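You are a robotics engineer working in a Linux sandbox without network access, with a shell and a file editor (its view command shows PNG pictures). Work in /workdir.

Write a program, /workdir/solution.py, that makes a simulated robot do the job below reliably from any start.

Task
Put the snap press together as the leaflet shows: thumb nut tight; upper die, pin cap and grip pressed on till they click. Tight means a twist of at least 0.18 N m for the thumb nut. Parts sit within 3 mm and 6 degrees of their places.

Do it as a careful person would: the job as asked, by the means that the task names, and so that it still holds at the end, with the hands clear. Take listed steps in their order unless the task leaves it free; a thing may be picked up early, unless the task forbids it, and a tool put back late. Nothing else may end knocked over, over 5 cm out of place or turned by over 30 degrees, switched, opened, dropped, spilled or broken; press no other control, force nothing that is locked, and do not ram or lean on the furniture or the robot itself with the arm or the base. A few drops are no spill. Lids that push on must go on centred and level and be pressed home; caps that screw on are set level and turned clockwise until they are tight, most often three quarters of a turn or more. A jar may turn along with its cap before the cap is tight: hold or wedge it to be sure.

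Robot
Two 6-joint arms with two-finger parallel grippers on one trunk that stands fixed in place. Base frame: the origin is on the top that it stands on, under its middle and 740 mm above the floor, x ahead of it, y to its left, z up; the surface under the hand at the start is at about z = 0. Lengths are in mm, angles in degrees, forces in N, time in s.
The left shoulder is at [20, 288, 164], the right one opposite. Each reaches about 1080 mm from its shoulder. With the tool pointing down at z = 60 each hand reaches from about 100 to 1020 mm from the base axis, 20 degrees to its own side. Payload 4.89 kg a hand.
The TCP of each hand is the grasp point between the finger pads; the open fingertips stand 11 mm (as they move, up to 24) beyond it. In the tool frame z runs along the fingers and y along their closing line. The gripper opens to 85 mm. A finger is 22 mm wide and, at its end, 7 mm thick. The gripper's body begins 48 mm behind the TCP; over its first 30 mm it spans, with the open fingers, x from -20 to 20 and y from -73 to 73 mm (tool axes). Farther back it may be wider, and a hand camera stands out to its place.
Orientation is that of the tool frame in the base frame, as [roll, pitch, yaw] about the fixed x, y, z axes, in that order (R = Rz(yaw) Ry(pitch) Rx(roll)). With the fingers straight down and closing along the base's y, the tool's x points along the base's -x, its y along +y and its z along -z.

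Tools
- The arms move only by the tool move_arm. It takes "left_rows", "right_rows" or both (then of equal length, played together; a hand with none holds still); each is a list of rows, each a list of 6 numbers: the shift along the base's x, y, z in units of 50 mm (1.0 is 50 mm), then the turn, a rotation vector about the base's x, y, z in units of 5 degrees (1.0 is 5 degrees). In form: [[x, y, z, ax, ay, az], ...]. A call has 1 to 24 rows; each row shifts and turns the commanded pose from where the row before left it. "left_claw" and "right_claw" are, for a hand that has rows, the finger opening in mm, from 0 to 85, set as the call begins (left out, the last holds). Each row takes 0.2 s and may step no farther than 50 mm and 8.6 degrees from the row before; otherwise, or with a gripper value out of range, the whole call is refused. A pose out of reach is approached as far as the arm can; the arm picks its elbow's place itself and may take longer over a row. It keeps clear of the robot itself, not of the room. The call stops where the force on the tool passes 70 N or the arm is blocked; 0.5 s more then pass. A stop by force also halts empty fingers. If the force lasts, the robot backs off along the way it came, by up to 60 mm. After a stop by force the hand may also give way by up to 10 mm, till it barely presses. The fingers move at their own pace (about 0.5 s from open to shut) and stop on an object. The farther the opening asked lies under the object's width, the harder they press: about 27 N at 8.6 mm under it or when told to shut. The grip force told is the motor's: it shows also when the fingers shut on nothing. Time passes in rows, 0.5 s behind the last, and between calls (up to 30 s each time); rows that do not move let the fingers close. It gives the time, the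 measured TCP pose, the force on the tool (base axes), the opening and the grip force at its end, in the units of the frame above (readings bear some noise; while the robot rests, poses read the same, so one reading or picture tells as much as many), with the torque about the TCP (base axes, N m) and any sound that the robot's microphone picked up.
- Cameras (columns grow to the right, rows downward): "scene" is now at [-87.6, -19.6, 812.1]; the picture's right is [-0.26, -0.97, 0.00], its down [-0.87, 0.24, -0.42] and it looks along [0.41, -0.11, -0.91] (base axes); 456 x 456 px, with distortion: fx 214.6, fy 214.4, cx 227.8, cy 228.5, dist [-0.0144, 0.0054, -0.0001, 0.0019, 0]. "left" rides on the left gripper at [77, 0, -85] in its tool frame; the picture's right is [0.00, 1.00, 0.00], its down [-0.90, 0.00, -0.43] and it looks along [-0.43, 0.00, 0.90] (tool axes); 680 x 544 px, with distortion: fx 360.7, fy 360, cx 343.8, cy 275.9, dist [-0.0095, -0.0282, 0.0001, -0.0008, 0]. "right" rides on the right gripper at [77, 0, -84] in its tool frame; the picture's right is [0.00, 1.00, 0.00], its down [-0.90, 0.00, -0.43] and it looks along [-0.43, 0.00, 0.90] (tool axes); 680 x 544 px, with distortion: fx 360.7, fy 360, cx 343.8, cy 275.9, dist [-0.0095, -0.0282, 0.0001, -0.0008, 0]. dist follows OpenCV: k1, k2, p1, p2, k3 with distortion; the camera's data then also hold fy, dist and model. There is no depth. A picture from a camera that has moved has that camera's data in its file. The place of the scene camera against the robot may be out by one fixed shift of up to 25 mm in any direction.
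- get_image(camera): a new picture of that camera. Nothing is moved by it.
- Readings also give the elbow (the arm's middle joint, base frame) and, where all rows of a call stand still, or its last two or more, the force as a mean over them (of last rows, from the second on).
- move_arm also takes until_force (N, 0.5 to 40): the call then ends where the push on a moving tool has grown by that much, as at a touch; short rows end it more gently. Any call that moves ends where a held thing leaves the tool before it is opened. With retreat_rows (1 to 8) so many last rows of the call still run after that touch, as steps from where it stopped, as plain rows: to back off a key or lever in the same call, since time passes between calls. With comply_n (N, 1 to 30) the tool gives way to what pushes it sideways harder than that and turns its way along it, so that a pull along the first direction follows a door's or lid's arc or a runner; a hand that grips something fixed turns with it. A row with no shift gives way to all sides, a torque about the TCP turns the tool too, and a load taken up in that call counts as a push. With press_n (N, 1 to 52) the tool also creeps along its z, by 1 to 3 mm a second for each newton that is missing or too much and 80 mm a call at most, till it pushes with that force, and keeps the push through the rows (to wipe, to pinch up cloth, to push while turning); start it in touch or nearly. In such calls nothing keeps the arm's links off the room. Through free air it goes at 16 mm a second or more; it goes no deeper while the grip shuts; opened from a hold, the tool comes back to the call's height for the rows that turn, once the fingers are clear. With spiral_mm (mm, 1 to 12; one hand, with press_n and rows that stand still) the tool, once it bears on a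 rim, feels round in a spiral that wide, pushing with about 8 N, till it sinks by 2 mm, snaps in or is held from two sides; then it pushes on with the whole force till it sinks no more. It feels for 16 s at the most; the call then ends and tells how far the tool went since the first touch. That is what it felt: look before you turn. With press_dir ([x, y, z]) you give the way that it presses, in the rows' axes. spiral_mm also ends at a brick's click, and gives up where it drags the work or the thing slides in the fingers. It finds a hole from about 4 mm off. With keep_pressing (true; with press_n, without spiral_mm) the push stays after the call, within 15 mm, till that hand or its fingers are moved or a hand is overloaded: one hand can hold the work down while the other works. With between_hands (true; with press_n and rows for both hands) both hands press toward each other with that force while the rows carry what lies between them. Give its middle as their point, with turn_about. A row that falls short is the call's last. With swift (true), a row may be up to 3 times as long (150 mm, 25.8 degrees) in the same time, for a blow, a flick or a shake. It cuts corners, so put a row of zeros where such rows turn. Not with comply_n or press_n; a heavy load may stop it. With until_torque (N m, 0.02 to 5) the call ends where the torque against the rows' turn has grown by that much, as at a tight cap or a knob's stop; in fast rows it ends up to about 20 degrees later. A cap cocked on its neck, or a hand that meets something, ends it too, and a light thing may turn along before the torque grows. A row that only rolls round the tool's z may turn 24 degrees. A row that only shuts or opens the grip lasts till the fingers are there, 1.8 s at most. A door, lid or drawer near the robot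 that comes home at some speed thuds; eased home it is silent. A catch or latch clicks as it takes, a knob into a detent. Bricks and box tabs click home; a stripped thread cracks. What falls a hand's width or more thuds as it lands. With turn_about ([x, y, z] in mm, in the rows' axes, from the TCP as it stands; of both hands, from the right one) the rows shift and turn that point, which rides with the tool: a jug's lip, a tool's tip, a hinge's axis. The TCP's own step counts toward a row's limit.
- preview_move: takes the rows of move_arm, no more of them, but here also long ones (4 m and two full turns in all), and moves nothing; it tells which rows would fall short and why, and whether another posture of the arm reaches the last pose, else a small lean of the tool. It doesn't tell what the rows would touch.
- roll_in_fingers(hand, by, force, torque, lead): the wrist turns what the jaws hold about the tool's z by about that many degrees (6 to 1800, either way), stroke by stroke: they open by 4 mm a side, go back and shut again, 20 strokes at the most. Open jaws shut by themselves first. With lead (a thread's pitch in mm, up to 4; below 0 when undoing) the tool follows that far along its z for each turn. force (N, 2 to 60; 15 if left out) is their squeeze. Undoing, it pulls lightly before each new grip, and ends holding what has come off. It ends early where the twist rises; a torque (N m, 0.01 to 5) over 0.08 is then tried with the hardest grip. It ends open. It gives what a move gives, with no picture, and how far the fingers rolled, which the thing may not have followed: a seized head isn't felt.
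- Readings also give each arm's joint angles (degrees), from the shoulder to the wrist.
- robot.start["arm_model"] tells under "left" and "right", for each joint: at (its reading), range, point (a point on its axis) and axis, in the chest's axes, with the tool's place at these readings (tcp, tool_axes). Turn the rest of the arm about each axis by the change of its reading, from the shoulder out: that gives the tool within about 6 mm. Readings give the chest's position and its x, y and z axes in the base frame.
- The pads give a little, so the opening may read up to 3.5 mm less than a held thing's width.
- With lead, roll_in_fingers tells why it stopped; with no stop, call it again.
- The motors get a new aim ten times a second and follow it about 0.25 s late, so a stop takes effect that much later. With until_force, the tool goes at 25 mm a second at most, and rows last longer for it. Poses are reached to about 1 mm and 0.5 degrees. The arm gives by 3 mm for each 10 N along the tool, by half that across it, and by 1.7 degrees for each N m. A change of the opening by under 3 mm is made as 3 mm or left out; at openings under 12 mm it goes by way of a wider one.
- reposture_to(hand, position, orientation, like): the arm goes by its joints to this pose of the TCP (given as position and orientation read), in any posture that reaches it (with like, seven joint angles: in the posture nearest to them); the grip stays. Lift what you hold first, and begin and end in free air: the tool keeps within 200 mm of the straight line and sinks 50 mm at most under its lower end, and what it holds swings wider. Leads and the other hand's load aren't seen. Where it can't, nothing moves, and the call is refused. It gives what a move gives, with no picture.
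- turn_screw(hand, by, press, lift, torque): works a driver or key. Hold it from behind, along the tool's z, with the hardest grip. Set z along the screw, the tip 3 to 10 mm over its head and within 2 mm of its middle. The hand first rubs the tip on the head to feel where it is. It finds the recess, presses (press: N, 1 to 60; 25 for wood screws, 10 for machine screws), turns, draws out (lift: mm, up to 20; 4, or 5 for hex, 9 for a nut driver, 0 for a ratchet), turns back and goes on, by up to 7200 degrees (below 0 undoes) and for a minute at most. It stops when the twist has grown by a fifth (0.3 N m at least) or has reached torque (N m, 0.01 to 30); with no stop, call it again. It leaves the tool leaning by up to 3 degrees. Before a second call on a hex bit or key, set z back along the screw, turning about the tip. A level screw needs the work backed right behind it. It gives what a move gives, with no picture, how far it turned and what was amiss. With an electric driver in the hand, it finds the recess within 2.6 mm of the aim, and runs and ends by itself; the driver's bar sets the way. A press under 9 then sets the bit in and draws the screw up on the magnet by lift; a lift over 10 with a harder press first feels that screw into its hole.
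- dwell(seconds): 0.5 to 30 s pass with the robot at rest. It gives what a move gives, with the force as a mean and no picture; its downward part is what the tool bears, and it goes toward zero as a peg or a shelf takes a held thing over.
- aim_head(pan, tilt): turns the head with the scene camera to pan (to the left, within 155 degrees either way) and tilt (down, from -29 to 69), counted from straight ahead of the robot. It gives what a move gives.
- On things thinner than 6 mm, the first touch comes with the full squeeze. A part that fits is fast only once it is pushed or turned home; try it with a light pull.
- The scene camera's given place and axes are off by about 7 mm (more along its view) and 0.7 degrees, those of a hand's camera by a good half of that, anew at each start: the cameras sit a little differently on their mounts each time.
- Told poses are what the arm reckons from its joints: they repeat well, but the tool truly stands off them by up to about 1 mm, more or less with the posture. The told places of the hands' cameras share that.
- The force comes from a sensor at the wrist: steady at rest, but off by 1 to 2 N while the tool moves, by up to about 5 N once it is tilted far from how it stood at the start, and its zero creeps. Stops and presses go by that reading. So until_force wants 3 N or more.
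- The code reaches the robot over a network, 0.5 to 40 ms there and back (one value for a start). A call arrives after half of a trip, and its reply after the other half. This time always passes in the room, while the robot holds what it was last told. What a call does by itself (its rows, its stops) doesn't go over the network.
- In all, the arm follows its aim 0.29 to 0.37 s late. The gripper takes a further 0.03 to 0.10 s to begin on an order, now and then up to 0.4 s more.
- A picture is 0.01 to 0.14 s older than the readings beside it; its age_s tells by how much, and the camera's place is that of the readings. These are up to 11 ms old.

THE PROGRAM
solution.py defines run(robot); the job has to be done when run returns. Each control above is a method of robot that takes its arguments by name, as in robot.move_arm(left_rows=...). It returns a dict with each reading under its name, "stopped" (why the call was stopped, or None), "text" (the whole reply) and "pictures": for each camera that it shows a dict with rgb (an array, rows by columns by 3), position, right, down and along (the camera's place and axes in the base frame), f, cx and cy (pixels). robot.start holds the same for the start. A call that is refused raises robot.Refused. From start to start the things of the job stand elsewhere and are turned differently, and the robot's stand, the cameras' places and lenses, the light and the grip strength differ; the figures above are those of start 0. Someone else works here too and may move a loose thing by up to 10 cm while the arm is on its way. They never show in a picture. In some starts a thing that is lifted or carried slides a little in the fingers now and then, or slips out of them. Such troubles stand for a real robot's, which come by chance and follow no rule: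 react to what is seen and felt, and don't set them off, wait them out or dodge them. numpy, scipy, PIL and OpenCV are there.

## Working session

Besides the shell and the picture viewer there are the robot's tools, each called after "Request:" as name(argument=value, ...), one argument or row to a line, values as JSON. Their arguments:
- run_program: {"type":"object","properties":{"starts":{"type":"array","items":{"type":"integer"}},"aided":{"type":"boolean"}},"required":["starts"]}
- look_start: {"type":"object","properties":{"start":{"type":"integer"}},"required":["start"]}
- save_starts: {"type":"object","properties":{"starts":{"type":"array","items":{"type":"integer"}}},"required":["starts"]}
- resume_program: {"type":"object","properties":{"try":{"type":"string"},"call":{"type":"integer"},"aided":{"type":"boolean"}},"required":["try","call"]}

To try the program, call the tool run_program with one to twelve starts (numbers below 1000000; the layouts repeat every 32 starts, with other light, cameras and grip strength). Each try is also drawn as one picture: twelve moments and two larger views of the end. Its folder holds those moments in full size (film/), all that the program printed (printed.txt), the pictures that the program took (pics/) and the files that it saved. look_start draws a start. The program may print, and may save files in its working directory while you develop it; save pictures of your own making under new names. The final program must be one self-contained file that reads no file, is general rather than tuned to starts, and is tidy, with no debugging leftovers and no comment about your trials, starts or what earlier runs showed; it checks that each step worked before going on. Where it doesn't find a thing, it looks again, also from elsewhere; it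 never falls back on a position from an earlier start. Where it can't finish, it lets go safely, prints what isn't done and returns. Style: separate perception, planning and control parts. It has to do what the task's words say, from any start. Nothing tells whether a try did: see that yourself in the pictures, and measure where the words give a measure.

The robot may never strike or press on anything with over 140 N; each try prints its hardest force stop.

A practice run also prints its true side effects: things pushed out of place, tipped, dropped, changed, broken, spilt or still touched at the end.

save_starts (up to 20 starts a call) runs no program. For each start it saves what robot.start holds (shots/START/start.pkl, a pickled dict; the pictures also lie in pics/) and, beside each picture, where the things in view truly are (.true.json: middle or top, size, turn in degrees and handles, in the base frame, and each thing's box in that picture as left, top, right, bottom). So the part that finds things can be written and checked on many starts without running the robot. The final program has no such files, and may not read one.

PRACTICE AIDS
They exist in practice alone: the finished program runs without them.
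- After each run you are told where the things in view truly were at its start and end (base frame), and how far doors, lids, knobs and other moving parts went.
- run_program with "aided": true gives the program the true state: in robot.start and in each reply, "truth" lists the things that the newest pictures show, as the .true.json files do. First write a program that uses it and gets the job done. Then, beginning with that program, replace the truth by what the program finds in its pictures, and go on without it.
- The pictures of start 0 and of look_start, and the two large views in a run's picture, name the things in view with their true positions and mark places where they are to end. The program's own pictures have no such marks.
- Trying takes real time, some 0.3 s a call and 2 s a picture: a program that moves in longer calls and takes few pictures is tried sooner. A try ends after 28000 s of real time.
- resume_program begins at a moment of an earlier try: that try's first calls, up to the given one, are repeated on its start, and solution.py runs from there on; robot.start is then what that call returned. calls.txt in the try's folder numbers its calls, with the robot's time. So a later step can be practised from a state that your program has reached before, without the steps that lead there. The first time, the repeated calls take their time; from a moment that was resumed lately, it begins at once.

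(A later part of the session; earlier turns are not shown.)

```bash
cd /workdir; cat src/g_job.py
```

```text
ATTEMPTS = 9
SEEN_WELL = 0.3
TIGHT, FIRM = 0.24, 0.42
SEAT_PLAY = 3.5
SEAT_PLAYS = {"thumb nut": 1.2, "return spring": 2.5}


class Assembly:
    """The steps of the leaflet.

    stance is the tool pose that was last tried.  When a step keeps failing,
    the room that the camera took there is shunned, so that the plan changes.
    When there is no plan, daring tells how much closer the hands may come to things.
    """

    def __init__(self, shop):
        self.shop = shop
        self.clicked = set()
        self.stance, self.shunned, self.daring = SAME, Solids(), 0
        self.taken_at = {}

    # --- Places

    def braces(self, helper, name, place, obstacles):
        back, point = BACKS[name]
        return braces(helper.side, carry(self.shop.things[back].pose, point), -place.way, obstacles)

    def place_of(self, name):
        """Where a part is to be let go; for the nut that is the start of the thread."""
        shop, part = self.shop, PARTS[name]
        seat = part.seat @ shift(0, 0, THREAD_LENGTH * (name == "thumb nut"))
        place = Place(shop.things[part.host], seat, seat[:3, 2] * part.lead)
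        if name not in BACKS:
            return place
        return replace(place, helpers={
            shop.other(helper).side: arm_solids(helper.side, brace, 0).moved(SAME, -14)
            for helper in shop.hands.values()
            for brace in itertools.islice(self.braces(helper, name, place, shop.obstacles()), 1)})

    def obstacles(self, hand, thing):
        return self.shop.lasting_obstacles(hand, thing).moved(SAME, self.daring) + self.shunned

    def suited(self, hand, place):
        """A place as turned to suit the way the load is held, or None if there is no such turn."""
        obstacles = self.obstacles(hand, hand.load).moved(SAME, 1)
        setting = plan_seat(hand.load.name, hand.side, hand.handle, hand.held, place, obstacles)
        return setting and setting[1]

    def next_move(self, thing, place):
        shop = self.shop
        near = shop.nearest_hand(thing.centre)
        obstacles = {hand.side: self.obstacles(hand, thing) for hand in (near, shop.other(near))}
        if move := plan_move(thing, place, shop.stopovers(thing), obstacles):
            return move
        if len(self.shunned.rows):
            self.shunned = Solids()
        elif self.daring < 2:
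            self.daring += 1
        else:
            raise Trouble(f"there is no way to take the {thing.name}")
        return self.next_move(thing, place)

    def sits(self, name, place):
        thing = self.shop.things[name]
        if name == "thumb nut" and thing.is_near(place.pose @ shift(0, 0, -THREAD_LENGTH * 0.7), 3, 6):
            return True
        return self.is_at(thing, place.pose) and (name not in BACKS or name in self.clicked)

    def is_at(self, thing, pose):
        """What has clicked is home on its host, and may have swung with it."""
        return thing.is_near(pose, *((8, 10) if thing.name in self.clicked else (3, 6)))

    # --- Taking parts and letting them go

    def pick(self, hand, thing, handle, grasp, views, lift):
        shop = self.shop
        self.stance = thing.pose @ grasp
        shop.travel(hand, thing.pose @ grasp, handle.width + PICK_PLAY)
        for _ in range(2):
            views.append(shop.look(hand))
            if not follow_up(thing, views, shop.known):
                raise Trouble(f"the {thing.name} has been moved")
            hand.creep(thing.pose @ grasp)
            hand.settle(thing.pose @ grasp)
        hand.grip()
        if thing.name not in self.taken_at or thing.centre[2] < PLATE_TOP:
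            self.taken_at[thing.name] = hand.pose
        hand.load, hand.handle = thing, handle
        hand.held = as_gripped(thing.model, handle, inverse(hand.pose) @ thing.pose)
        if not hand.holds or hand.feel(shift(*lift) @ hand.pose, 12):
            self.release(hand)
            raise Trouble(f"the {thing.name} didn't come with the fingers")

    def release(self, hand):
        thing = hand.load
        thing.pose = hand.pose @ hand.held
        hand.load = None
        hand.rest(1, claw=max(hand.opening, hand.handle.width) + RELEASE_PLAY)
        self.shop.withdraw(hand)

    def lay_down(self, hand, spots=()):
        """Puts the load down at the first of these places, or of any others, that suits the way it is held.

        Failing that, the hand feels its way back down to where it took the load.
        """
        shop = self.shop
        origin = Place(shop.press, inverse(shop.press.pose) @ self.taken_at[hand.load.name] @ hand.held, 70 * UP)
        spots = itertools.chain(spots, shop.stopovers(hand.load))
        spot = next(filter(None, (self.suited(hand, spot) for spot in spots)), origin)
        self.stance = hand.carrying(spot.poised)
        shop.travel(hand, self.stance)
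        self.slide(hand, spot, 4)
        self.release(hand)

    def fetch(self, name, place):
        """Gives a hand that holds a part in a way that suits its place, or None if the part sits there already."""
        shop = self.shop
        for _ in range(5):
            for hand in shop.hands.values():
                if hand.load and hand.load.name == name and self.suited(hand, place):
                    return hand
                if hand.load:
                    self.lay_down(hand)
            views, thing = shop.locate(name), shop.things[name]
            if name == "return spring" and thing.pose[2, 2] < -0.3:
                thing.pose = thing.about_centre(turn(180, 0, 0)).pose
            if self.sits(name, place):
                return None
            side, handle, grasp, goal = self.next_move(thing, place)
            self.pick(shop.hands[side], thing, handle, grasp, views, place.way_back(thing))
            if goal is not place:
                self.lay_down(shop.hands[side], [goal])
        raise Trouble(f"the {name} can't be taken in a way that suits its place")

    # --- Lining up

    def gauge(self, hand, place, views):
        """Measures how the load sits in the fingers, and where its host is, most of all where they are to meet."""
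        shop, thing, host, known = self.shop, hand.load, place.host, self.shop.known
        shop.track_press(views, shop.other(hand))
        pinch = hand.pose @ shift(0, 0, fingertip(hand.opening) - 8)
        thing.pose = slid(thing, pinch, views, known)
        press, mate = shop.press.at(shop.press.pose), host.at(host.pose)
        seen = sightings(press, views, known) + sightings(thing, views, known)
        freedoms = [(thing, IN_FINGERS, pinch), (press, (1, 1, 0.5, 0.05, 0.05, 0.5))]
        if host is not shop.press:
            seen += sightings(mate, views, known)
            freedoms.append((mate, (0.7, 0.7, 0.7, 1.5, 1.5, 0 if host.model.is_round else 1.5), host.pose))
        fit(seen, freedoms + [(view, BETWEEN_ARMS) for view in views[1:]], (10, 6, 4, 3, 2, 2), place.poised[:3, 3])
        if sharpness(sightings(thing, views, known)) > SEEN_WELL:
            hand.held = inverse(hand.pose) @ thing.pose
            shop.move_press(press.pose)
            if host is not shop.press:
                host.pose = mate.pose

    def measure(self, hand, place):
        """Has both hands look at the load by its place."""
        shop, thing = self.shop, hand.load
        views = [shop.look(hand)]
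        at_seat = arm_solids(hand.side, hand.carrying(place.pose), hand.opening + RELEASE_PLAY)
        eyes = [thing.centre + hand.pose[:3, :3] @ way for way in ((1, 0, 0), (1, 0, 1), (0, 0, 1), (1, 0, -1))]
        for _ in range(2):
            views += shop.look_at(shop.other(hand), thing, eyes, (170, 210, 260), (75, 60, 45, 30), at_seat)
            eyes = [views[-1].eye]
        self.gauge(hand, place, views)

    def line_up(self, hand, place):
        """Brings the load before its place and measures it there; gives the place as turned to suit the grasp."""
        for _ in range(3):
            turned = self.suited(hand, place)
            if turned is None:
                break
            self.stance = hand.carrying(turned.poised)
            self.shop.travel(hand, hand.carrying(turned.poised))
            if hand.feel(hand.carrying(turned.poised)):
                hand.line(shift(*-8 * turned.way) @ hand.pose, 4)
            self.measure(hand, turned)
            if hand.load.at(hand.pose @ hand.held).is_near(turned.poised, 5, 5):
                hand.settle(hand.carrying(turned.poised))
                return turned
        raise Trouble(f"the {hand.load.name} can't be lined up as it is held")

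    # --- Putting parts in

    def depth_left(self, hand, place):
        return (place.pose - hand.pose @ hand.held)[:3, 3] @ place.way

    def slide(self, hand, place, force=6):
        """Moves the load along its way in till it meets something; gives how far it is from the seat."""
        hand.line(shift(*2.5 * place.way) @ hand.carrying(place.pose), 2.5, until_force=force)
        return self.depth_left(hand, place)

    def back_off(self, hand, place):
        """Draws the load back the way it went in; tells whether it came."""
        hand.aim = start = hand.pose
        stuck = hand.feel(shift(*(self.depth_left(hand, place) - np.linalg.norm(place.entry)) * place.way) @ start)
        if stuck:
            hand.line(start, 5)
        return not stuck

    def insert(self, hand, place):
        """Slides the load up to its seat; where it catches, it feels round for the way in."""
        for _ in range(4):
            caught = self.slide(hand, place)
            if caught < SEAT_PLAYS.get(hand.load.name, SEAT_PLAY):
                return
            hand.play([hand.aim] * 2, press_n=8, press_dir=place.way.tolist(), spiral_mm=3)
            left = self.depth_left(hand, place)
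            if left > caught - 1.2:
                break
            place = place.at(shift(*left * place.way) @ hand.pose @ hand.held)
        if left > SEAT_PLAY:
            raise Trouble(f"the {hand.load.name} doesn't go in")

    def insert_lever(self, hand, place):
        """Lowers the lever into the fork; where it catches on a cheek, it tries a little to the side."""
        for aside in (0, 0.6, -0.6, 0, 1.1, -1.1, 1.6, -1.6, 2.1, -2.1):
            tried = place.at(place.pose @ shift(aside, 0, 0))
            hand.settle(hand.carrying(tried.poised))
            if self.slide(hand, tried, 4) < SEAT_PLAY:
                return
        raise Trouble("the press lever doesn't go in")

    def brace(self, hand, place):
        """Sets the other hand's shut fingertips behind what takes this one's load."""
        shop, helper = self.shop, self.shop.other(hand)
        obstacles = shop.space(helper).obstacles + arm_solids(hand.side, hand.carrying(place.pose), hand.opening)
        brace = next(self.braces(helper, hand.load.name, place, obstacles), None)
        if brace is None:
            raise Trouble(f"there is no room for both hands at the {hand.load.name}")
        poised = hand.aim
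        helper.rest(1, claw=0)
        shop.travel(helper, brace)
        helper.creep(brace)
        if not np.allclose(hand.aim, poised):
            shop.travel(hand, poised, give_way=False)
            hand.creep(poised)
        if not helper.line(shift(*-(BRACE_LEAD + 5) * place.way) @ brace, 1.5, until_force=3):
            raise Trouble(f"the {helper.side} hand has missed the {BACKS[hand.load.name][0]}")

    def press_home(self, hand, place):
        """Pushes the load on against the other hand till it clicks."""
        self.brace(hand, place)
        helper, way = self.shop.other(hand), place.way
        stay, free, clicks = helper.pose, hand.force, hand.clicks
        self.insert(hand, place)
        while hand.clicks == clicks and (free - hand.force) @ way < 36 and self.depth_left(hand, place) > -5:
            yielded = (helper.pose - stay)[:3, 3] @ way
            drive({hand: [shift(*way) @ hand.aim] * 3, helper: [shift(*-(0.5 + yielded) * way) @ helper.aim] * 3})
        if hand.clicks > clicks:
            self.clicked.add(hand.load.name)
        drive({hand: [hand.pose] * 2, helper: [shift(*share * way) @ stay for share in (0, 3)]})
        if hand.load.name not in self.clicked:
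            raise Trouble(f"the {hand.load.name} doesn't click")

    def straighten(self, hand, lever):
        """Swings the lever, by the grip on it, into the middle of the play that it has in the fork."""
        pivot = self.shop.press.pose @ PARTS[lever.name].seat
        x, y, _ = carry(inverse(pivot) @ hand.pose @ hand.held, hand.load.model.centre)
        hand.feel(pivot @ turn(0, 0, -math.degrees(math.atan2(x, -y))) @ inverse(pivot) @ hand.pose)
        lever.pose = pivot

    def inspect(self, name, pose):
        """Makes sure, from two sides, that a part which was let go has this pose."""
        shop, thing = self.shop, self.shop.things[name]
        views = [shop.look(hand) for hand in shop.hands.values()]
        for hand in (*shop.hands.values(), *shop.hands.values(), None):
            freedoms = [(thing, (2, 2, 2, 1.5, 1.5, 0 if thing.model.is_round else 1.5))]
            fit(sightings(thing, views, shop.known) + sightings(shop.press, views, shop.known),
                freedoms + [(view, BETWEEN_ARMS) for view in views], (6, 4, 3, 2))
            sights = [view.eye - thing.centre for view in views
                      if sharpness(sightings(thing, [view], shop.known)) > SEEN_WELL]
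            if any(20 < angle_between(*pair) < 160 for pair in itertools.combinations(sights, 2)):
                if self.is_at(thing, pose):
                    return
                break
            if hand:
                views += shop.look_at(hand, thing, [view.eye for view in views], tilts=(70, 50, 30))
        raise Trouble(f"the {name} doesn't sit at its place")

    def mount(self, name):
        """Puts a part on the press."""
        place = self.place_of(name)
        hand = self.fetch(name, place)
        if hand is None:
            return
        place = self.line_up(hand, place)
        put_in = self.press_home if name in BACKS else self.insert_lever if name == "press lever" else self.insert
        try:
            put_in(hand, place)
        except Trouble:
            if name in self.clicked or not hand.holds or not self.back_off(hand, place):
                self.release(hand)
            raise
        if name == "lever grip":
            self.straighten(hand, place.host)
        self.release(hand)
        self.shop.withdraw(self.shop.other(hand))
        self.inspect(name, place.pose)

    # --- The thumb nut

    def stroke(self, hand, poses, twist):
        """Turns the nut through these poses and goes back.

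        Gives the angle after which the twist was reached or the nut stood tight (infinite if neither),
        and how far aside the nut seems to be from where it was taken to be.
        """
        free = hand.force
        hand.grip()
        if abs(hand.opening - KNURL.width) > 3.5:
            hand.rest(1, claw=KNURL.width + RELEASE_PLAY)
            raise Trouble("the fingers missed the thumb nut")
        push = hand.force - free
        reached = hand.play(poses[1:], until_torque=twist)
        push, borne = push + hand.force, hand.twist
        hand.rest(1, claw=KNURL.width + RELEASE_PLAY)
        push, borne = push - hand.force, borne - hand.twist
        got_to = np.argmin([angle_between(pose[:3, 1], hand.pose[:3, 1]) for pose in poses])
        hand.play(poses[got_to::-1])
        angle = got_to * angle_between(poses[0][:3, 1], poses[1][:3, 1])
        return angle if reached or abs(borne) > TIGHT else math.inf, push * (0.06, 0.06, 0)

    def tighten(self, name):
        """Screws the nut down till it resists from the start of a stroke, then firmly home."""
        shop = self.shop
        nut, seat = shop.things[name], shop.press.pose @ PARTS[name].seat
        hand, poses = max(((hand, plan_stroke(hand.side, seat, self.obstacles(hand, nut)))
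                           for hand in shop.hands.values()), key=lambda plan: len(plan[1]))
        if len(poses) < 7:
            self.shunned = Solids()
            raise Trouble(f"there is no room to turn the {name}")
        self.stance = poses[0]
        shop.travel(hand, poses[0], KNURL.width + RELEASE_PLAY)
        hand.creep(poses[0])
        resisted = 0
        for _ in range(4000 // (STROKE_STEP * (len(poses) - 1))):
            angle, aside = self.stroke(hand, poses, TIGHT)
            poses = [shift(*aside) @ pose for pose in poses]
            hand.play(poses[:1])
            resisted = resisted + 1 if angle < 40 else max(resisted - 1, 0)
            slow = [between(a, b, share / 4) for a, b in zip(poses[:6], poses[1:]) for share in range(4)]
            if angle < 40 and self.stroke(hand, slow, FIRM)[0] < math.inf or resisted == 5:
                nut.pose = seat
                shop.withdraw(hand)
                self.inspect(name, seat)
                return
        raise Trouble(f"the {name} doesn't get tight")

    # --- The whole

    def recover(self):
        """Brings both hands into free air; they open on what they have lost or what holds fast."""
        for hand in self.shop.hands.values():
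            hand.relax()
            if hand.load and not (hand.holds and attempt(self.shop.withdraw, hand)):
                self.release(hand)
            self.shop.withdraw(hand)

    def empty_hands(self):
        self.recover()
        for hand in self.shop.hands.values():
            if hand.load:
                self.lay_down(hand)

    def review(self):
        """Takes a fresh look at the bench, and strikes the last parts off the list if they no longer sit."""
        shop = self.shop
        self.empty_hands()
        shop.look_round()
        for name in shop.mounted[::-1]:
            try:
                self.inspect(name, shop.things[name].pose)
                return
            except Trouble:
                shop.mounted.remove(name)

    def step(self, name, failures):
        """Does a step of the leaflet that has failed so many times before."""
        if failures:
            self.recover()
            self.shop.check_press()
        self.daring = 0
        if failures < 2:
            self.shunned = Solids()
        else:
            self.shunned += Box((70, 110), (-22, 22), (-125, -80), frame=self.stance).solid
        self.mount(name)
        if name == "thumb nut":
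            self.tighten(name)
        self.shop.mounted.append(name)

    def assemble(self):
        """Follows the leaflet till it is done or a step keeps failing."""
        failures = collections.Counter()
        for name in iter(self.shop.next_part, None):
            if failures[name] == ATTEMPTS:
                return
            if not attempt(self.step, name, failures[name]):
                failures[name] += 1
                if failures[name] in (3, 6):
                    attempt(self.review)

    def stand_clear(self):
        """Puts down what is still held, and takes the hands away from the press."""
        attempt(self.empty_hands)
        for hand in self.shop.hands.values():
            attempt(self.shop.park, hand)


def attempt(action, *arguments):
    """Tells whether an action went through; if not, prints why."""
    try:
        action(*arguments)
        return True
    except Exception as trouble:
        print(f"Trouble: {trouble}.")
        return False


def run(robot):
    shop = Workshop(robot)
    job = Assembly(shop)
    if any(attempt(shop.survey) for _ in range(3)):
        job.assemble()
        job.stand_clear()
    left = [name for name in PARTS if name not in shop.mounted]
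    print("Not done: " + ", ".join(left) + "." if left else "The snap press is put together.")
```

```bash
cd /workdir; cat src/b_models.py; cat src/e_control.py
```

```text
# --- The press.  Its frame lies under the middle of its board: the threaded stud
# --- stands at -x, and the head reaches out to -y.

DIE_Y, POST_Y, STUD_X, DOWEL_X = -35.0, 5.0, -70.0, 60.0
PLATE_TOP, ANVIL_TOP, HEAD_TOP = 29.3, 43.0, 130.0
PIVOT = (0.0, 30.0, 180.6)
FORK_HALF = 15.4
BOARD_TOP = 8.0

PRESS = Model(
    Box((-35, 35), (-64, 86), (17.5, PLATE_TOP)),
    upright(0, DIE_Y, (100, HEAD_TOP), 18.95, 3), Ring((0, DIE_Y, HEAD_TOP), 11.8),
    Box((-13.6, 13.6), (-21, 13), (100, HEAD_TOP), 4, joined=("-y", "+y")),
    Box((-15, 15), (13, 50), (100, HEAD_TOP)),
    Box((-15, 15), (30, 68), (PLATE_TOP, HEAD_TOP)),
    Box((-15, 15), (68, 80), (PLATE_TOP, 95)),
    Box((-7.8, 7.8), (16, 42), (HEAD_TOP, 170)),
    *(Box((side * 7.8, side * FORK_HALF), (13.2, 46.8), (HEAD_TOP, 195.8), 3, joined=("-z",)) for side in (-1, 1)),
    *(Ring((side * FORK_HALF, *PIVOT[1:]), 4.55, (1, 0, 0)) for side in (-1, 1)),
    colour="green", twins=[(0, 0, 180)],
    trim=(upright(0, DIE_Y, (PLATE_TOP, ANVIL_TOP), 14.2, 3), Ring((0, DIE_Y, ANVIL_TOP), 5.4),
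          *(upright(x, POST_Y, (17.5, PLATE_TOP), 11.3, 3) for x in (STUD_X, DOWEL_X)),
          upright(STUD_X, POST_Y, (PLATE_TOP, 48), 3), upright(DOWEL_X, POST_Y, (PLATE_TOP, 45), 3)))

PRESS_BOARD = Model(Box((-95, 95), (-110, 110), (0, 17.5)), colour="brown")

SMALL_BOARD = Model(
    Box((-95, 95), (-85, 85), (0, 7.8), 8),
    Box((40, 80), (-75, 75), (7.8, 29.7), 8),
    *(upright(0, y, (7.8, 17.5), 6.7, 4) for y in (-45, 45)),
    colour="brown", twins=[(0, 0, 90), (0, 0, 180), (0, 0, 270)])

LEVER_BOARD = Model(
    Box((-109.7, 109.7), (-109.7, 109.7), (0, 7.8), 8),
    Box((-95, -65), (55, 85), (7.8, 29.7), 6),
    upright(-80, -70, (7.8, 29.5), 4.3, 4),
    *(Box((-25, 25), (y - 3.9, y + 3.9), (7.8, 17.7), 6) for y in (-45, 45)),
    *(Box((50, 100), (y - 4.8, y + 4.8), (7.8, 17.7), 6) for y in (-5, 85)),
    *(Box((x - 3, x + 3), (y - 4.8, y + 4.8), (17.7, 24)) for x in (64.5, 85.5) for y in (-5, 85)),
    colour="brown", twins=[(0, 0, 90), (0, 0, 180), (0, 0, 270)])

LEAFLET = Model(
    Box((0, 4), (-210, 210), (0, 297), 12, frame=shift(-96.5, 0, 0) @ turn(0, 27, 0)), colour="paper",
    trim=(Box((38, 96.5), (-210, 210), (0, 265)), Box((-25, 38), (-210, 210), (0, 135))))

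# --- The parts.  Each goes to its seat along its own -z.  A turned part has its
# --- origin in the middle of the end that goes first.

HALF_TURNS = (0, 0, 180), (0, 180, 0), (180, 0, 0)
TANG = shift(0, -105, 0) @ turn(65, 0, 0)

MODELS = {
    "edge guide": Model(
        Box((-87, 76.8), (-14.85, 14.85), (0, 4.85), 4),
        *(Ring((x, 0, z), 3.8, step=1.2) for x in (STUD_X, DOWEL_X) for z in (0, 4.85)), twins=HALF_TURNS,
        mirrors=(Box((-39.7, 39.7), (-14.85, -11.3), (4.85, 20.75), 4, joined=("-z",)),)),
    "thumb nut": Model(section((0, 4), 7.85, "a"), section((4, 15), 14.1), Ring((0, 0, 15), 3.1),
                       Ring((0, 0, 0), 3.1), twins=[(180, 0, 0)]),
    "lower die": Model(section((0, 11), 3.8, ""), section((11, 22), 9.5, "a"), section((22, 22.9), (9.5, 8.7), "b"),
                       colour="brass"),
    "guide bushing": Model(section((0, 2), (8.35, 10), "a"), section((2, 28), 10, "b"), section((28, 37), 15.35),
                           Ring((0, 0, 37), 12.6), Ring((0, 0, 0), 7.4), colour="brass"),
    "return spring": Model(section((0.8, 25.4), 10.2), colour="wire"),
    "ram": Model(section((0, 6), 3, ""), section((6, 79.8), 6.9, "a", 3), section((79.8, 88.4), 12.35),
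                 upright(0, 0, (88.4, 90), 8)),
    "upper die": Model(section((0, 14), 6.95), section((14, 16), (6.95, 5.4), "b"), Ring((0, 0, 0), 4.2),
                       colour="brass", twins=[(180, 0, 0)]),
    "press lever": Model(
        Box((-6.9, 6.9), (-105, 15), (-9.8, 9.8), 4),
        *(Ring((side * 6.9, 0, 0), 4.55, (1, 0, 0)) for side in (-1, 1)),
        colour="green", twins=HALF_TURNS,
        trim=(Rod(*carry(TANG, [(0, 0, 0), (0, 0, 9)]), 6.9, 3, "b"),
              Rod(*carry(TANG, [(0, 0, 9), (0, 0, 57)]), 5, 3, ""))),
    "pivot pin": Model(section((0, 2.5), (1.5, 2.6), ""), section((2.5, 8.2), 2.6, ""), section((8.2, 40), 3.9, "a"),
                       section((40, 51), 9.45, "a"), section((51, 51.9), (9.45, 8.6), "b")),
    "pin cap": Model(section((0, 12.5), 10), section((12.5, 14), (10, 8.5), "b"), Ring((0, 0, 0), 4.2),
                     colour="red", twins=[(180, 0, 0)]),
    "lever grip": Model(section((0, 4), (11.4, 10.35), "a"), section((4, 35), (10.35, 11.35), "", 3),
                        section((35, 66), (11.35, 12.35), "", 3), section((66, 72), (12.35, 9), "b"),
                        Ring((0, 0, 0), 6.2), twins=[(180, 0, 0)]),
}


@dataclass(frozen=True, eq=False)
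class Handle:
    """Where the fingers can hold a part.

    That is on a stretch (span) of the frame's z axis, closing along its y on
    that width.  slant is the best angle between the fingers and the frame's -z,
    and flaw tells how much worse the handle serves than the part's best one.
    The pads have to reach beyond the axis by depth.
    """
    span: tuple
    width: float
    slant: float
    frame: np.ndarray = field(default_factory=lambda: SAME)
    flaw: float = 0.0
    depth: float = 0.0


class Part:
    """A part of the kit: seat is its pose on its host, and lead how far before that it is still clear of it."""

    def __init__(self, host, seat, lead, *handles):
        self.host, self.seat, self.lead, self.handles = host, seat, lead, handles


LEAN = 30


def guide_handles(yaw, length):
    """Towards one end of the edge guide: by the fence or the plate's edges.

    When it leans it can be taken cornerwise, and when it stands on its side by the plate's faces.
    """
    axis = turn(0, 0, yaw) @ turn(0, 90, 0)
    return (Handle((-5, 38), 4, 70, shift(0, -13.1, 17) @ axis),
            Handle((42, length), 29.7, 70, shift(0, 0, 3) @ axis),
            Handle((-5, 38), 4.85, 70, shift(0, 9, 2.4) @ turn(-90, 0, 0) @ axis),
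            *(Handle((42, length), 28.1, 70, shift(0, 0, 2.4) @ axis @ turn(0, 0, lean), 0.5, 5.5)
              for lean in (-LEAN, LEAN)))


PARTS = {
    "edge guide": Part("press", shift(0, POST_Y, 30), 40, *guide_handles(180, 82), *guide_handles(0, 74)),
    "thumb nut": Part("press", shift(STUD_X, POST_Y, 35), 13, Handle((4, 15), 28, 20)),
    "lower die": Part("press", shift(0, DIE_Y, ANVIL_TOP - 11), 16, Handle((11, 22), 19, 50)),
    "guide bushing": Part("press", shift(0, DIE_Y, HEAD_TOP - 28), 33,
                          Handle((28, 37), 30.5, 0), Handle((3, 26), 20, 90, flaw=0.3)),
    "return spring": Part("guide bushing", shift(0, 0, 32), 10, Handle((10, 25.4), 20.5, 0)),
    "ram": Part("guide bushing", shift(0, 0, -22), 85, Handle((80, 88), 25, 0), Handle((35, 75), 13.8, 90, flaw=0.3)),
    "upper die": Part("ram", shift(0, 0, 6) @ turn(180, 0, 0), 8.5, Handle((0, 14), 14, 130)),
    "press lever": Part("press", shift(*PIVOT), 31, Handle((35, 100), 13.8, 90, turn(90, 0, 0) @ turn(0, 0, 90)),
                        Handle((35, 103), 19.6, 90, turn(90, 0, 0), 0.3)),
    "pivot pin": Part("press", shift(*PIVOT) @ turn(0, -90, 0) @ shift(0, 0, FORK_HALF - 40), 45,
                      Handle((40, 51.5), 19, 40)),
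    "pin cap": Part("pivot pin", shift(0, 0, 8.2) @ turn(180, 0, 0), 13, Handle((2, 12.5), 20, 40)),
    "lever grip": Part("press lever", TANG @ shift(0, 0, 9), 54, Handle((25, 64), 23, 60)),
}

# For each push fit, the thing and the point on it that the other hand holds against the push.
BACKS = {
    "upper die": ("ram", (0, 0, 90)),
    "pin cap": ("pivot pin", (0, 0, 52)),
    "lever grip": ("press", (0, 47, 186)),
}

THREAD_LENGTH = 5.5
KNURL = PARTS["thumb nut"].handles[0]

# Where the boards keep the parts that they have a place for.
HOMES = {
    "lower die": ("small board", shift(60, -45, 19)),
    "ram": ("small board", shift(60, 45, 8)),
    "upper die": ("small board", shift(-60, -45, 24) @ turn(180, 0, 0)),
    "pivot pin": ("lever board", shift(-80, 70, 8.5)),
    "press lever": ("lever board", shift(75, 85, 28)),
    "lever grip": ("lever board", shift(-80, -70, 8)),
}
# These sit so snugly there that they are taken to be at home till a close look tells otherwise.
NESTED = "lower die", "ram", "upper die", "pivot pin", "press lever"

# --- The robot.  The left arm is the mirror image of the right one.

SIDES = {"left": 1, "right": -1}
MIRROR = np.diag([1.0, -1, 1, 1])
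SHOULDER = np.array([60.0, -420, 164])
UPPER_ARM, FOREARM, WRIST_OFFSET, WRIST_LINK, TOOL_LENGTH = 425.0, 392.0, 134.0, 100.0, 242.0
JOINT_RANGE = np.array([[-160, 160], [-48, 108], [6, 160], [-62, 268], [14, 141], [-170, 170]], float)
CAMERA_PLACE = np.array([77.0, 0, -85])
FULL_OPENING = 85.0

ROOM = Model(
    Box((-400, 1000), (-1000, 1000), (-100, 0)),
    Box((735, 1000), (-1000, 1000), (0, 1000)),
    Box((200, 1000), (-1000, 1000), (730, 1000)),
    upright(0, 0, (0, 150), 62), Rod((0, 0, 100), (-60, 0, 900), 35),
    *(upright(SHOULDER[0], side * SHOULDER[1], (0, 235), 75) for side in (-1, 1)))

# What stands at the two ends of the bench, in whose middle the press is.
BENCH_ENDS = Model(Box((-500, 700), (-1200, -650), (0, 1000)), Box((-130, 700), (655, 1200), (0, 1000)))


def fingertip(opening):
    """How far the fingertips stand beyond the TCP: they swing forward as they shut."""
    return math.sqrt(57.5 ** 2 - (opening / 2 - 5.7) ** 2) - 33.5


@functools.lru_cache(maxsize=None)
def hand_model(opening, with_camera=True):
    """The gripper in the tool frame, at an opening in whole mm."""
    tip, half = fingertip(opening), opening / 2
    swing = math.radians(46 * (1 - opening / FULL_OPENING) - 7)
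    shapes = [Link((0, 0, -150), (0, 0, -128), 39), Rod((0, 0, -115), (0, 0, -102), 39),
              Box((-20, 20), (-38, 38), (-103, -62), grid=20),
              Box((-58, -32), (-20, 20), (-120, -82), grid=13)]
    if with_camera:
        shapes += [Box((-14, 14), (-16, 16), (-28, 0), frame=shift(74, 0, -87) @ turn(0, -25.5, 0), grid=14),
                   Link((38, 0, -122), (66, 0, -108), 10)]
    for side in (-1, 1):
        knuckle = (side * (30.6 + 31.7 * math.cos(swing)), -83.5 + 31.7 * math.sin(swing))
        heel = (side * (half + 25.5), tip - 51)
        shapes += [Box((-11, 11), (side * half, side * (half + 7.5)), (tip - 37.5, tip), grid=7.5),
                   Box((-9, 9), (side * (half + 7.5), side * (half + 13.5)), (tip - 40, tip - 4), grid=9)]
        for x in (-1, 1):
            shapes += [Link((x * 7, *knuckle), (x * 7, *heel), 8),
                       Link((x * 12.5, side * 13.2, -77.5), (x * 8, side * (half + 7.6), tip - 44.5), 7.5)]
    return Model(*shapes)


def pad_model(opening):
    """The sharp edges of the finger pads that the hand's own camera sees."""
    tip, lines = fingertip(opening) - 0.8, []
    for side in (-1, 1):
        face, seam, back = (side * (opening / 2 + depth) for depth in (0, 1.25, 6.5))
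        lines += [Line((11, seam, tip - 36), (11, seam, tip - 5), 2),
                  Line((11, back, tip - 36), (11, back, tip - 5), 2),
                  Line((11, seam, tip - 37.5), (11, back, tip - 37.5), 1),
                  Line((-11, face, tip - 36), (-11, face, tip - 5), 2),
                  Line((-7, face, tip), (7, face, tip), 2),
                  Line((10, seam, tip - 1.2), (10, back, tip - 1.2), 1)]
    return Model(*lines)


def arm_chain(side, joints):
    """The tool pose at these joint angles, and the links as (end, end, radius)."""
    pan, lift, elbow, pitch, yaw, roll = np.radians(joints)
    ahead = np.array([math.cos(pan), math.sin(pan), 0])
    across = np.array([-ahead[1], ahead[0], 0])

    def along(angle):
        return ahead * math.sin(angle) + UP * math.cos(angle)

    bend = SHOULDER + UPPER_ARM * along(lift)
    wrist = bend + FOREARM * along(lift + elbow)
    link = along(lift + elbow - pitch + math.pi / 2)
    centre = wrist + WRIST_OFFSET * across + WRIST_LINK * link
    z = along(lift + elbow - pitch + math.pi) * math.sin(yaw) + across * math.cos(yaw)
    x = -link * math.cos(roll) - cross(z, link) * math.sin(roll)
    pose = np.eye(4)
    pose[:3] = np.column_stack([x, cross(z, x), z, centre + TOOL_LENGTH * z])
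    links = [(SHOULDER + 138 * across, bend + 138 * across, 62), (bend + 138 * across, bend, 62),
             (bend + 7 * across, wrist + 7 * across, 48), (wrist - 10 * across, wrist + 134 * across, 50),
             (centre - 120 * link, centre + 10 * link, 50), (centre - 20 * z, centre + 80 * z, 48)]
    if side == "left":
        flip = MIRROR[:3, :3]
        return MIRROR @ pose @ MIRROR, [(flip @ a, flip @ b, radius) for a, b, radius in links]
    return pose, links


def arm_joints(side, pose, slack=0.0):
    """The elbow-up joint angles that reach a tool pose, or None."""
    if side == "left":
        pose = MIRROR @ pose @ MIRROR
    x, z = pose[:3, 0], pose[:3, 2]
    centre = pose[:3, 3] - TOOL_LENGTH * z - SHOULDER
    reach = math.hypot(centre[0], centre[1])
    if reach < WRIST_OFFSET + 30 - slack:
        return None
    pan = math.atan2(centre[1], centre[0]) - math.asin(WRIST_OFFSET / reach)
    ahead = np.array([math.cos(pan), math.sin(pan), 0])
    across = np.array([-ahead[1], ahead[0], 0])
    slope = math.atan2(z @ ahead, z[2]) % (2 * math.pi) - math.pi / 2
    link = ahead * math.sin(slope) + UP * math.cos(slope)
    wrist = centre - WRIST_OFFSET * across - WRIST_LINK * link
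    cosine = (wrist @ wrist - UPPER_ARM ** 2 - FOREARM ** 2) / (2 * UPPER_ARM * FOREARM)
    if abs(cosine) > 1:
        return None
    elbow = math.acos(cosine)
    lift = math.atan2(wrist @ ahead, wrist[2]) - math.atan2(FOREARM * math.sin(elbow), UPPER_ARM + FOREARM * cosine)
    joints = np.degrees([pan, lift, elbow, lift + elbow + math.pi / 2 - slope,
                         math.acos(np.clip(z @ across, -1, 1)), math.atan2(-x @ cross(z, link), -x @ link)])
    within = np.all(joints >= JOINT_RANGE[:, 0] - slack) and np.all(joints <= JOINT_RANGE[:, 1] + slack)
    return joints if within else None



# =============================================================================
# Control
# =============================================================================

def fits_a_row(a, b):
    return np.linalg.norm((b - a)[:3, 3]) < 46 and np.linalg.norm(rotation_vector(b @ inverse(a))) < 8.4


def rows_through(poses):
    return np.round([[*(b - a)[:3, 3] / 50, *rotation_vector(b @ inverse(a)) / 5]
                     for a, b in zip(poses, poses[1:])], 5).tolist()


def drive(ways, claws=None, **options):
    """Runs hands through their poses, a row for each; tells whether a touch that was asked for ended it."""
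    leader = next(iter(ways))
    for first in range(0, len(ways[leader]), 24):
        parts = {hand: poses[first:first + 24] for hand, poses in ways.items()}
        call = {hand.side + "_rows": rows_through([hand.aim] + part) for hand, part in parts.items()}
        call.update({hand.side + "_claw": float(np.clip(claw, 0, FULL_OPENING))
                     for hand, claw in (claws or {}).items() if claw is not None})
        reply = leader.robot.move_arm(**call, **options)
        leader.readings.update(reply)
        stop = reply["stopped"]
        for hand, part in parts.items():
            hand.aim = part[-1]
            hand.clicks += any(sound in str(reply.get("heard")) for sound in ("click", "snap"))
            short = f"{hand.side} hand out of reach" in reply["text"]
            if short and not stop and hand.strays(3):
                stop = "fell short of its aim"
            if short or stop or "press_n" in options:
                hand.aim = hand.pose
        if stop and "left the tool" in stop:
            raise Trouble("the part has slipped out of the fingers")
        if stop and "asked" not in stop and "spiral_mm" not in options:
            raise Trouble(f"the {leader.side} arm {stop}")
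        if stop:
            return True
    return False


class Hand:
    """One arm with its gripper and camera.

    aim is the pose that the arm is being told to keep; in contact it lies
    beyond the measured pose by as much as the arm gives.  load is the thing in
    the fingers, handle where they hold it, and held its pose in the tool frame.
    """

    def __init__(self, robot, side, readings):
        self.robot, self.side, self.readings = robot, side, readings
        self.camera = Camera()
        self.aim = self.pose
        self.load, self.handle, self.held = None, None, SAME
        self.clicks = 0

    @property
    def pose(self):
        pose = shift(*self.readings[self.side + "_position"])
        pose[:3, :3] = Rotation.from_euler("xyz", self.readings[self.side + "_orientation"], degrees=True).as_matrix()
        return pose

    @property
    def opening(self):
        return float(np.clip(self.readings[self.side + "_opening"], 0, FULL_OPENING + 1))

    @property
    def force(self):
        return np.array(self.readings[self.side + "_contact_force"], float)

    @property
    def twist(self):
        """The torque on the tool about the vertical, in N m."""
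        return self.readings[self.side + "_wrist_torque"][2]

    @property
    def holds(self):
        """Whether the fingers are as far apart as their load is wide."""
        return abs(self.opening - self.handle.width) < 3.5

    def carrying(self, pose):
        """The tool pose that puts the load at this pose."""
        return pose @ inverse(self.held)

    def picture(self):
        self.rest(1)
        return self.robot.get_image(camera=self.side)["pictures"][self.side]

    def play(self, poses, claw=None, **options):
        return drive({self: poses}, {self: claw}, **options)

    def line(self, goal, step=25.0, **options):
        """Moves straight to a pose, by so many mm a row."""
        count = max(np.linalg.norm(goal[:3, 3] - self.aim[:3, 3]) / step,
                    np.linalg.norm(rotation_vector(goal @ inverse(self.aim))) / min(7, 2 * step), 0.5)
        return self.play([between(self.aim, goal, share) for share in spread(0, 1, 1 / count)[1:]], **options)

    def feel(self, goal, force=8):
        """Moves slowly to a pose; tells whether it met something on the way."""
        behind = self.force @ unit((goal - self.aim)[:3, 3])
        return self.line(goal, 5, until_force=force + float(np.clip(behind - 3, 0, 25)))

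    def creep(self, goal):
        """Moves slowly to a pose, on a way that should be free."""
        if self.feel(goal):
            raise Trouble(f"the {self.side} hand touched something on its way")

    def relax(self):
        """Gives way to whatever the hand is pushing or pulling on."""
        for _ in range(4):
            self.aim = self.pose
            self.rest(3)
            if np.linalg.norm(self.force) < 10:
                return
            self.line(shift(*5 * unit(self.force)) @ self.pose, 3)

    def rest(self, rows=2, claw=None):
        """Stands still, so that the fingers finish moving and the force is a mean."""
        self.play([self.aim] * rows, claw)

    def strays(self, by):
        """Whether the measured pose is off the aim by more than so many mm or degrees."""
        error = inverse(self.aim) @ self.pose
        return max(np.linalg.norm(error[:3, 3]), np.linalg.norm(rotation_vector(error))) > by

    def settle(self, goal):
        """In free air: brings the measured pose to a goal.

        The arm doesn't follow very small steps, so it comes anew from a little way off.
        """
        for _ in range(3):
            if np.allclose(self.aim, goal) and not self.strays(0.5):
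                break
            if self.strays(0.5):
                self.aim = between(self.aim, self.pose, 1 if self.strays(1.2) else 0.6)
            self.play([between(self.aim, goal, 0.5) @ shift(0, 0, -1.5), goal @ shift(0, 0, -1.5), goal, goal])

    def grip(self):
        """Shuts the fingers and waits till they have stopped."""
        self.rest(1, claw=0)
        for _ in range(3):
            if self.readings[self.side + "_grip_force"] > 15:
                break
            self.rest(2)

    def follow(self, postures):
        """Travels through postures that were planned from where the arm stands; tells whether the robot would."""
        if self.strays(1.2):
            self.aim = self.pose
        poses = [self.aim]
        for a, b in zip(postures, postures[1:]):
            for count in range(1, 200) if np.any(a != b) else ():
                leg = [arm_chain(self.side, a + (b - a) * step / count)[0] for step in range(1, count + 1)]
                if all(map(fits_a_row, poses[-1:] + leg, leg)):
                    poses += leg + leg[-1:]
                    break
        poses = poses[1:-1] or poses
        rows = rows_through([self.aim] + poses[::-math.ceil(len(poses) / 24)][::-1])
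        if "fall short" in self.robot.preview_move(**{self.side + "_rows": rows})["text"]:
            return False
        self.play(poses)
        return True
```

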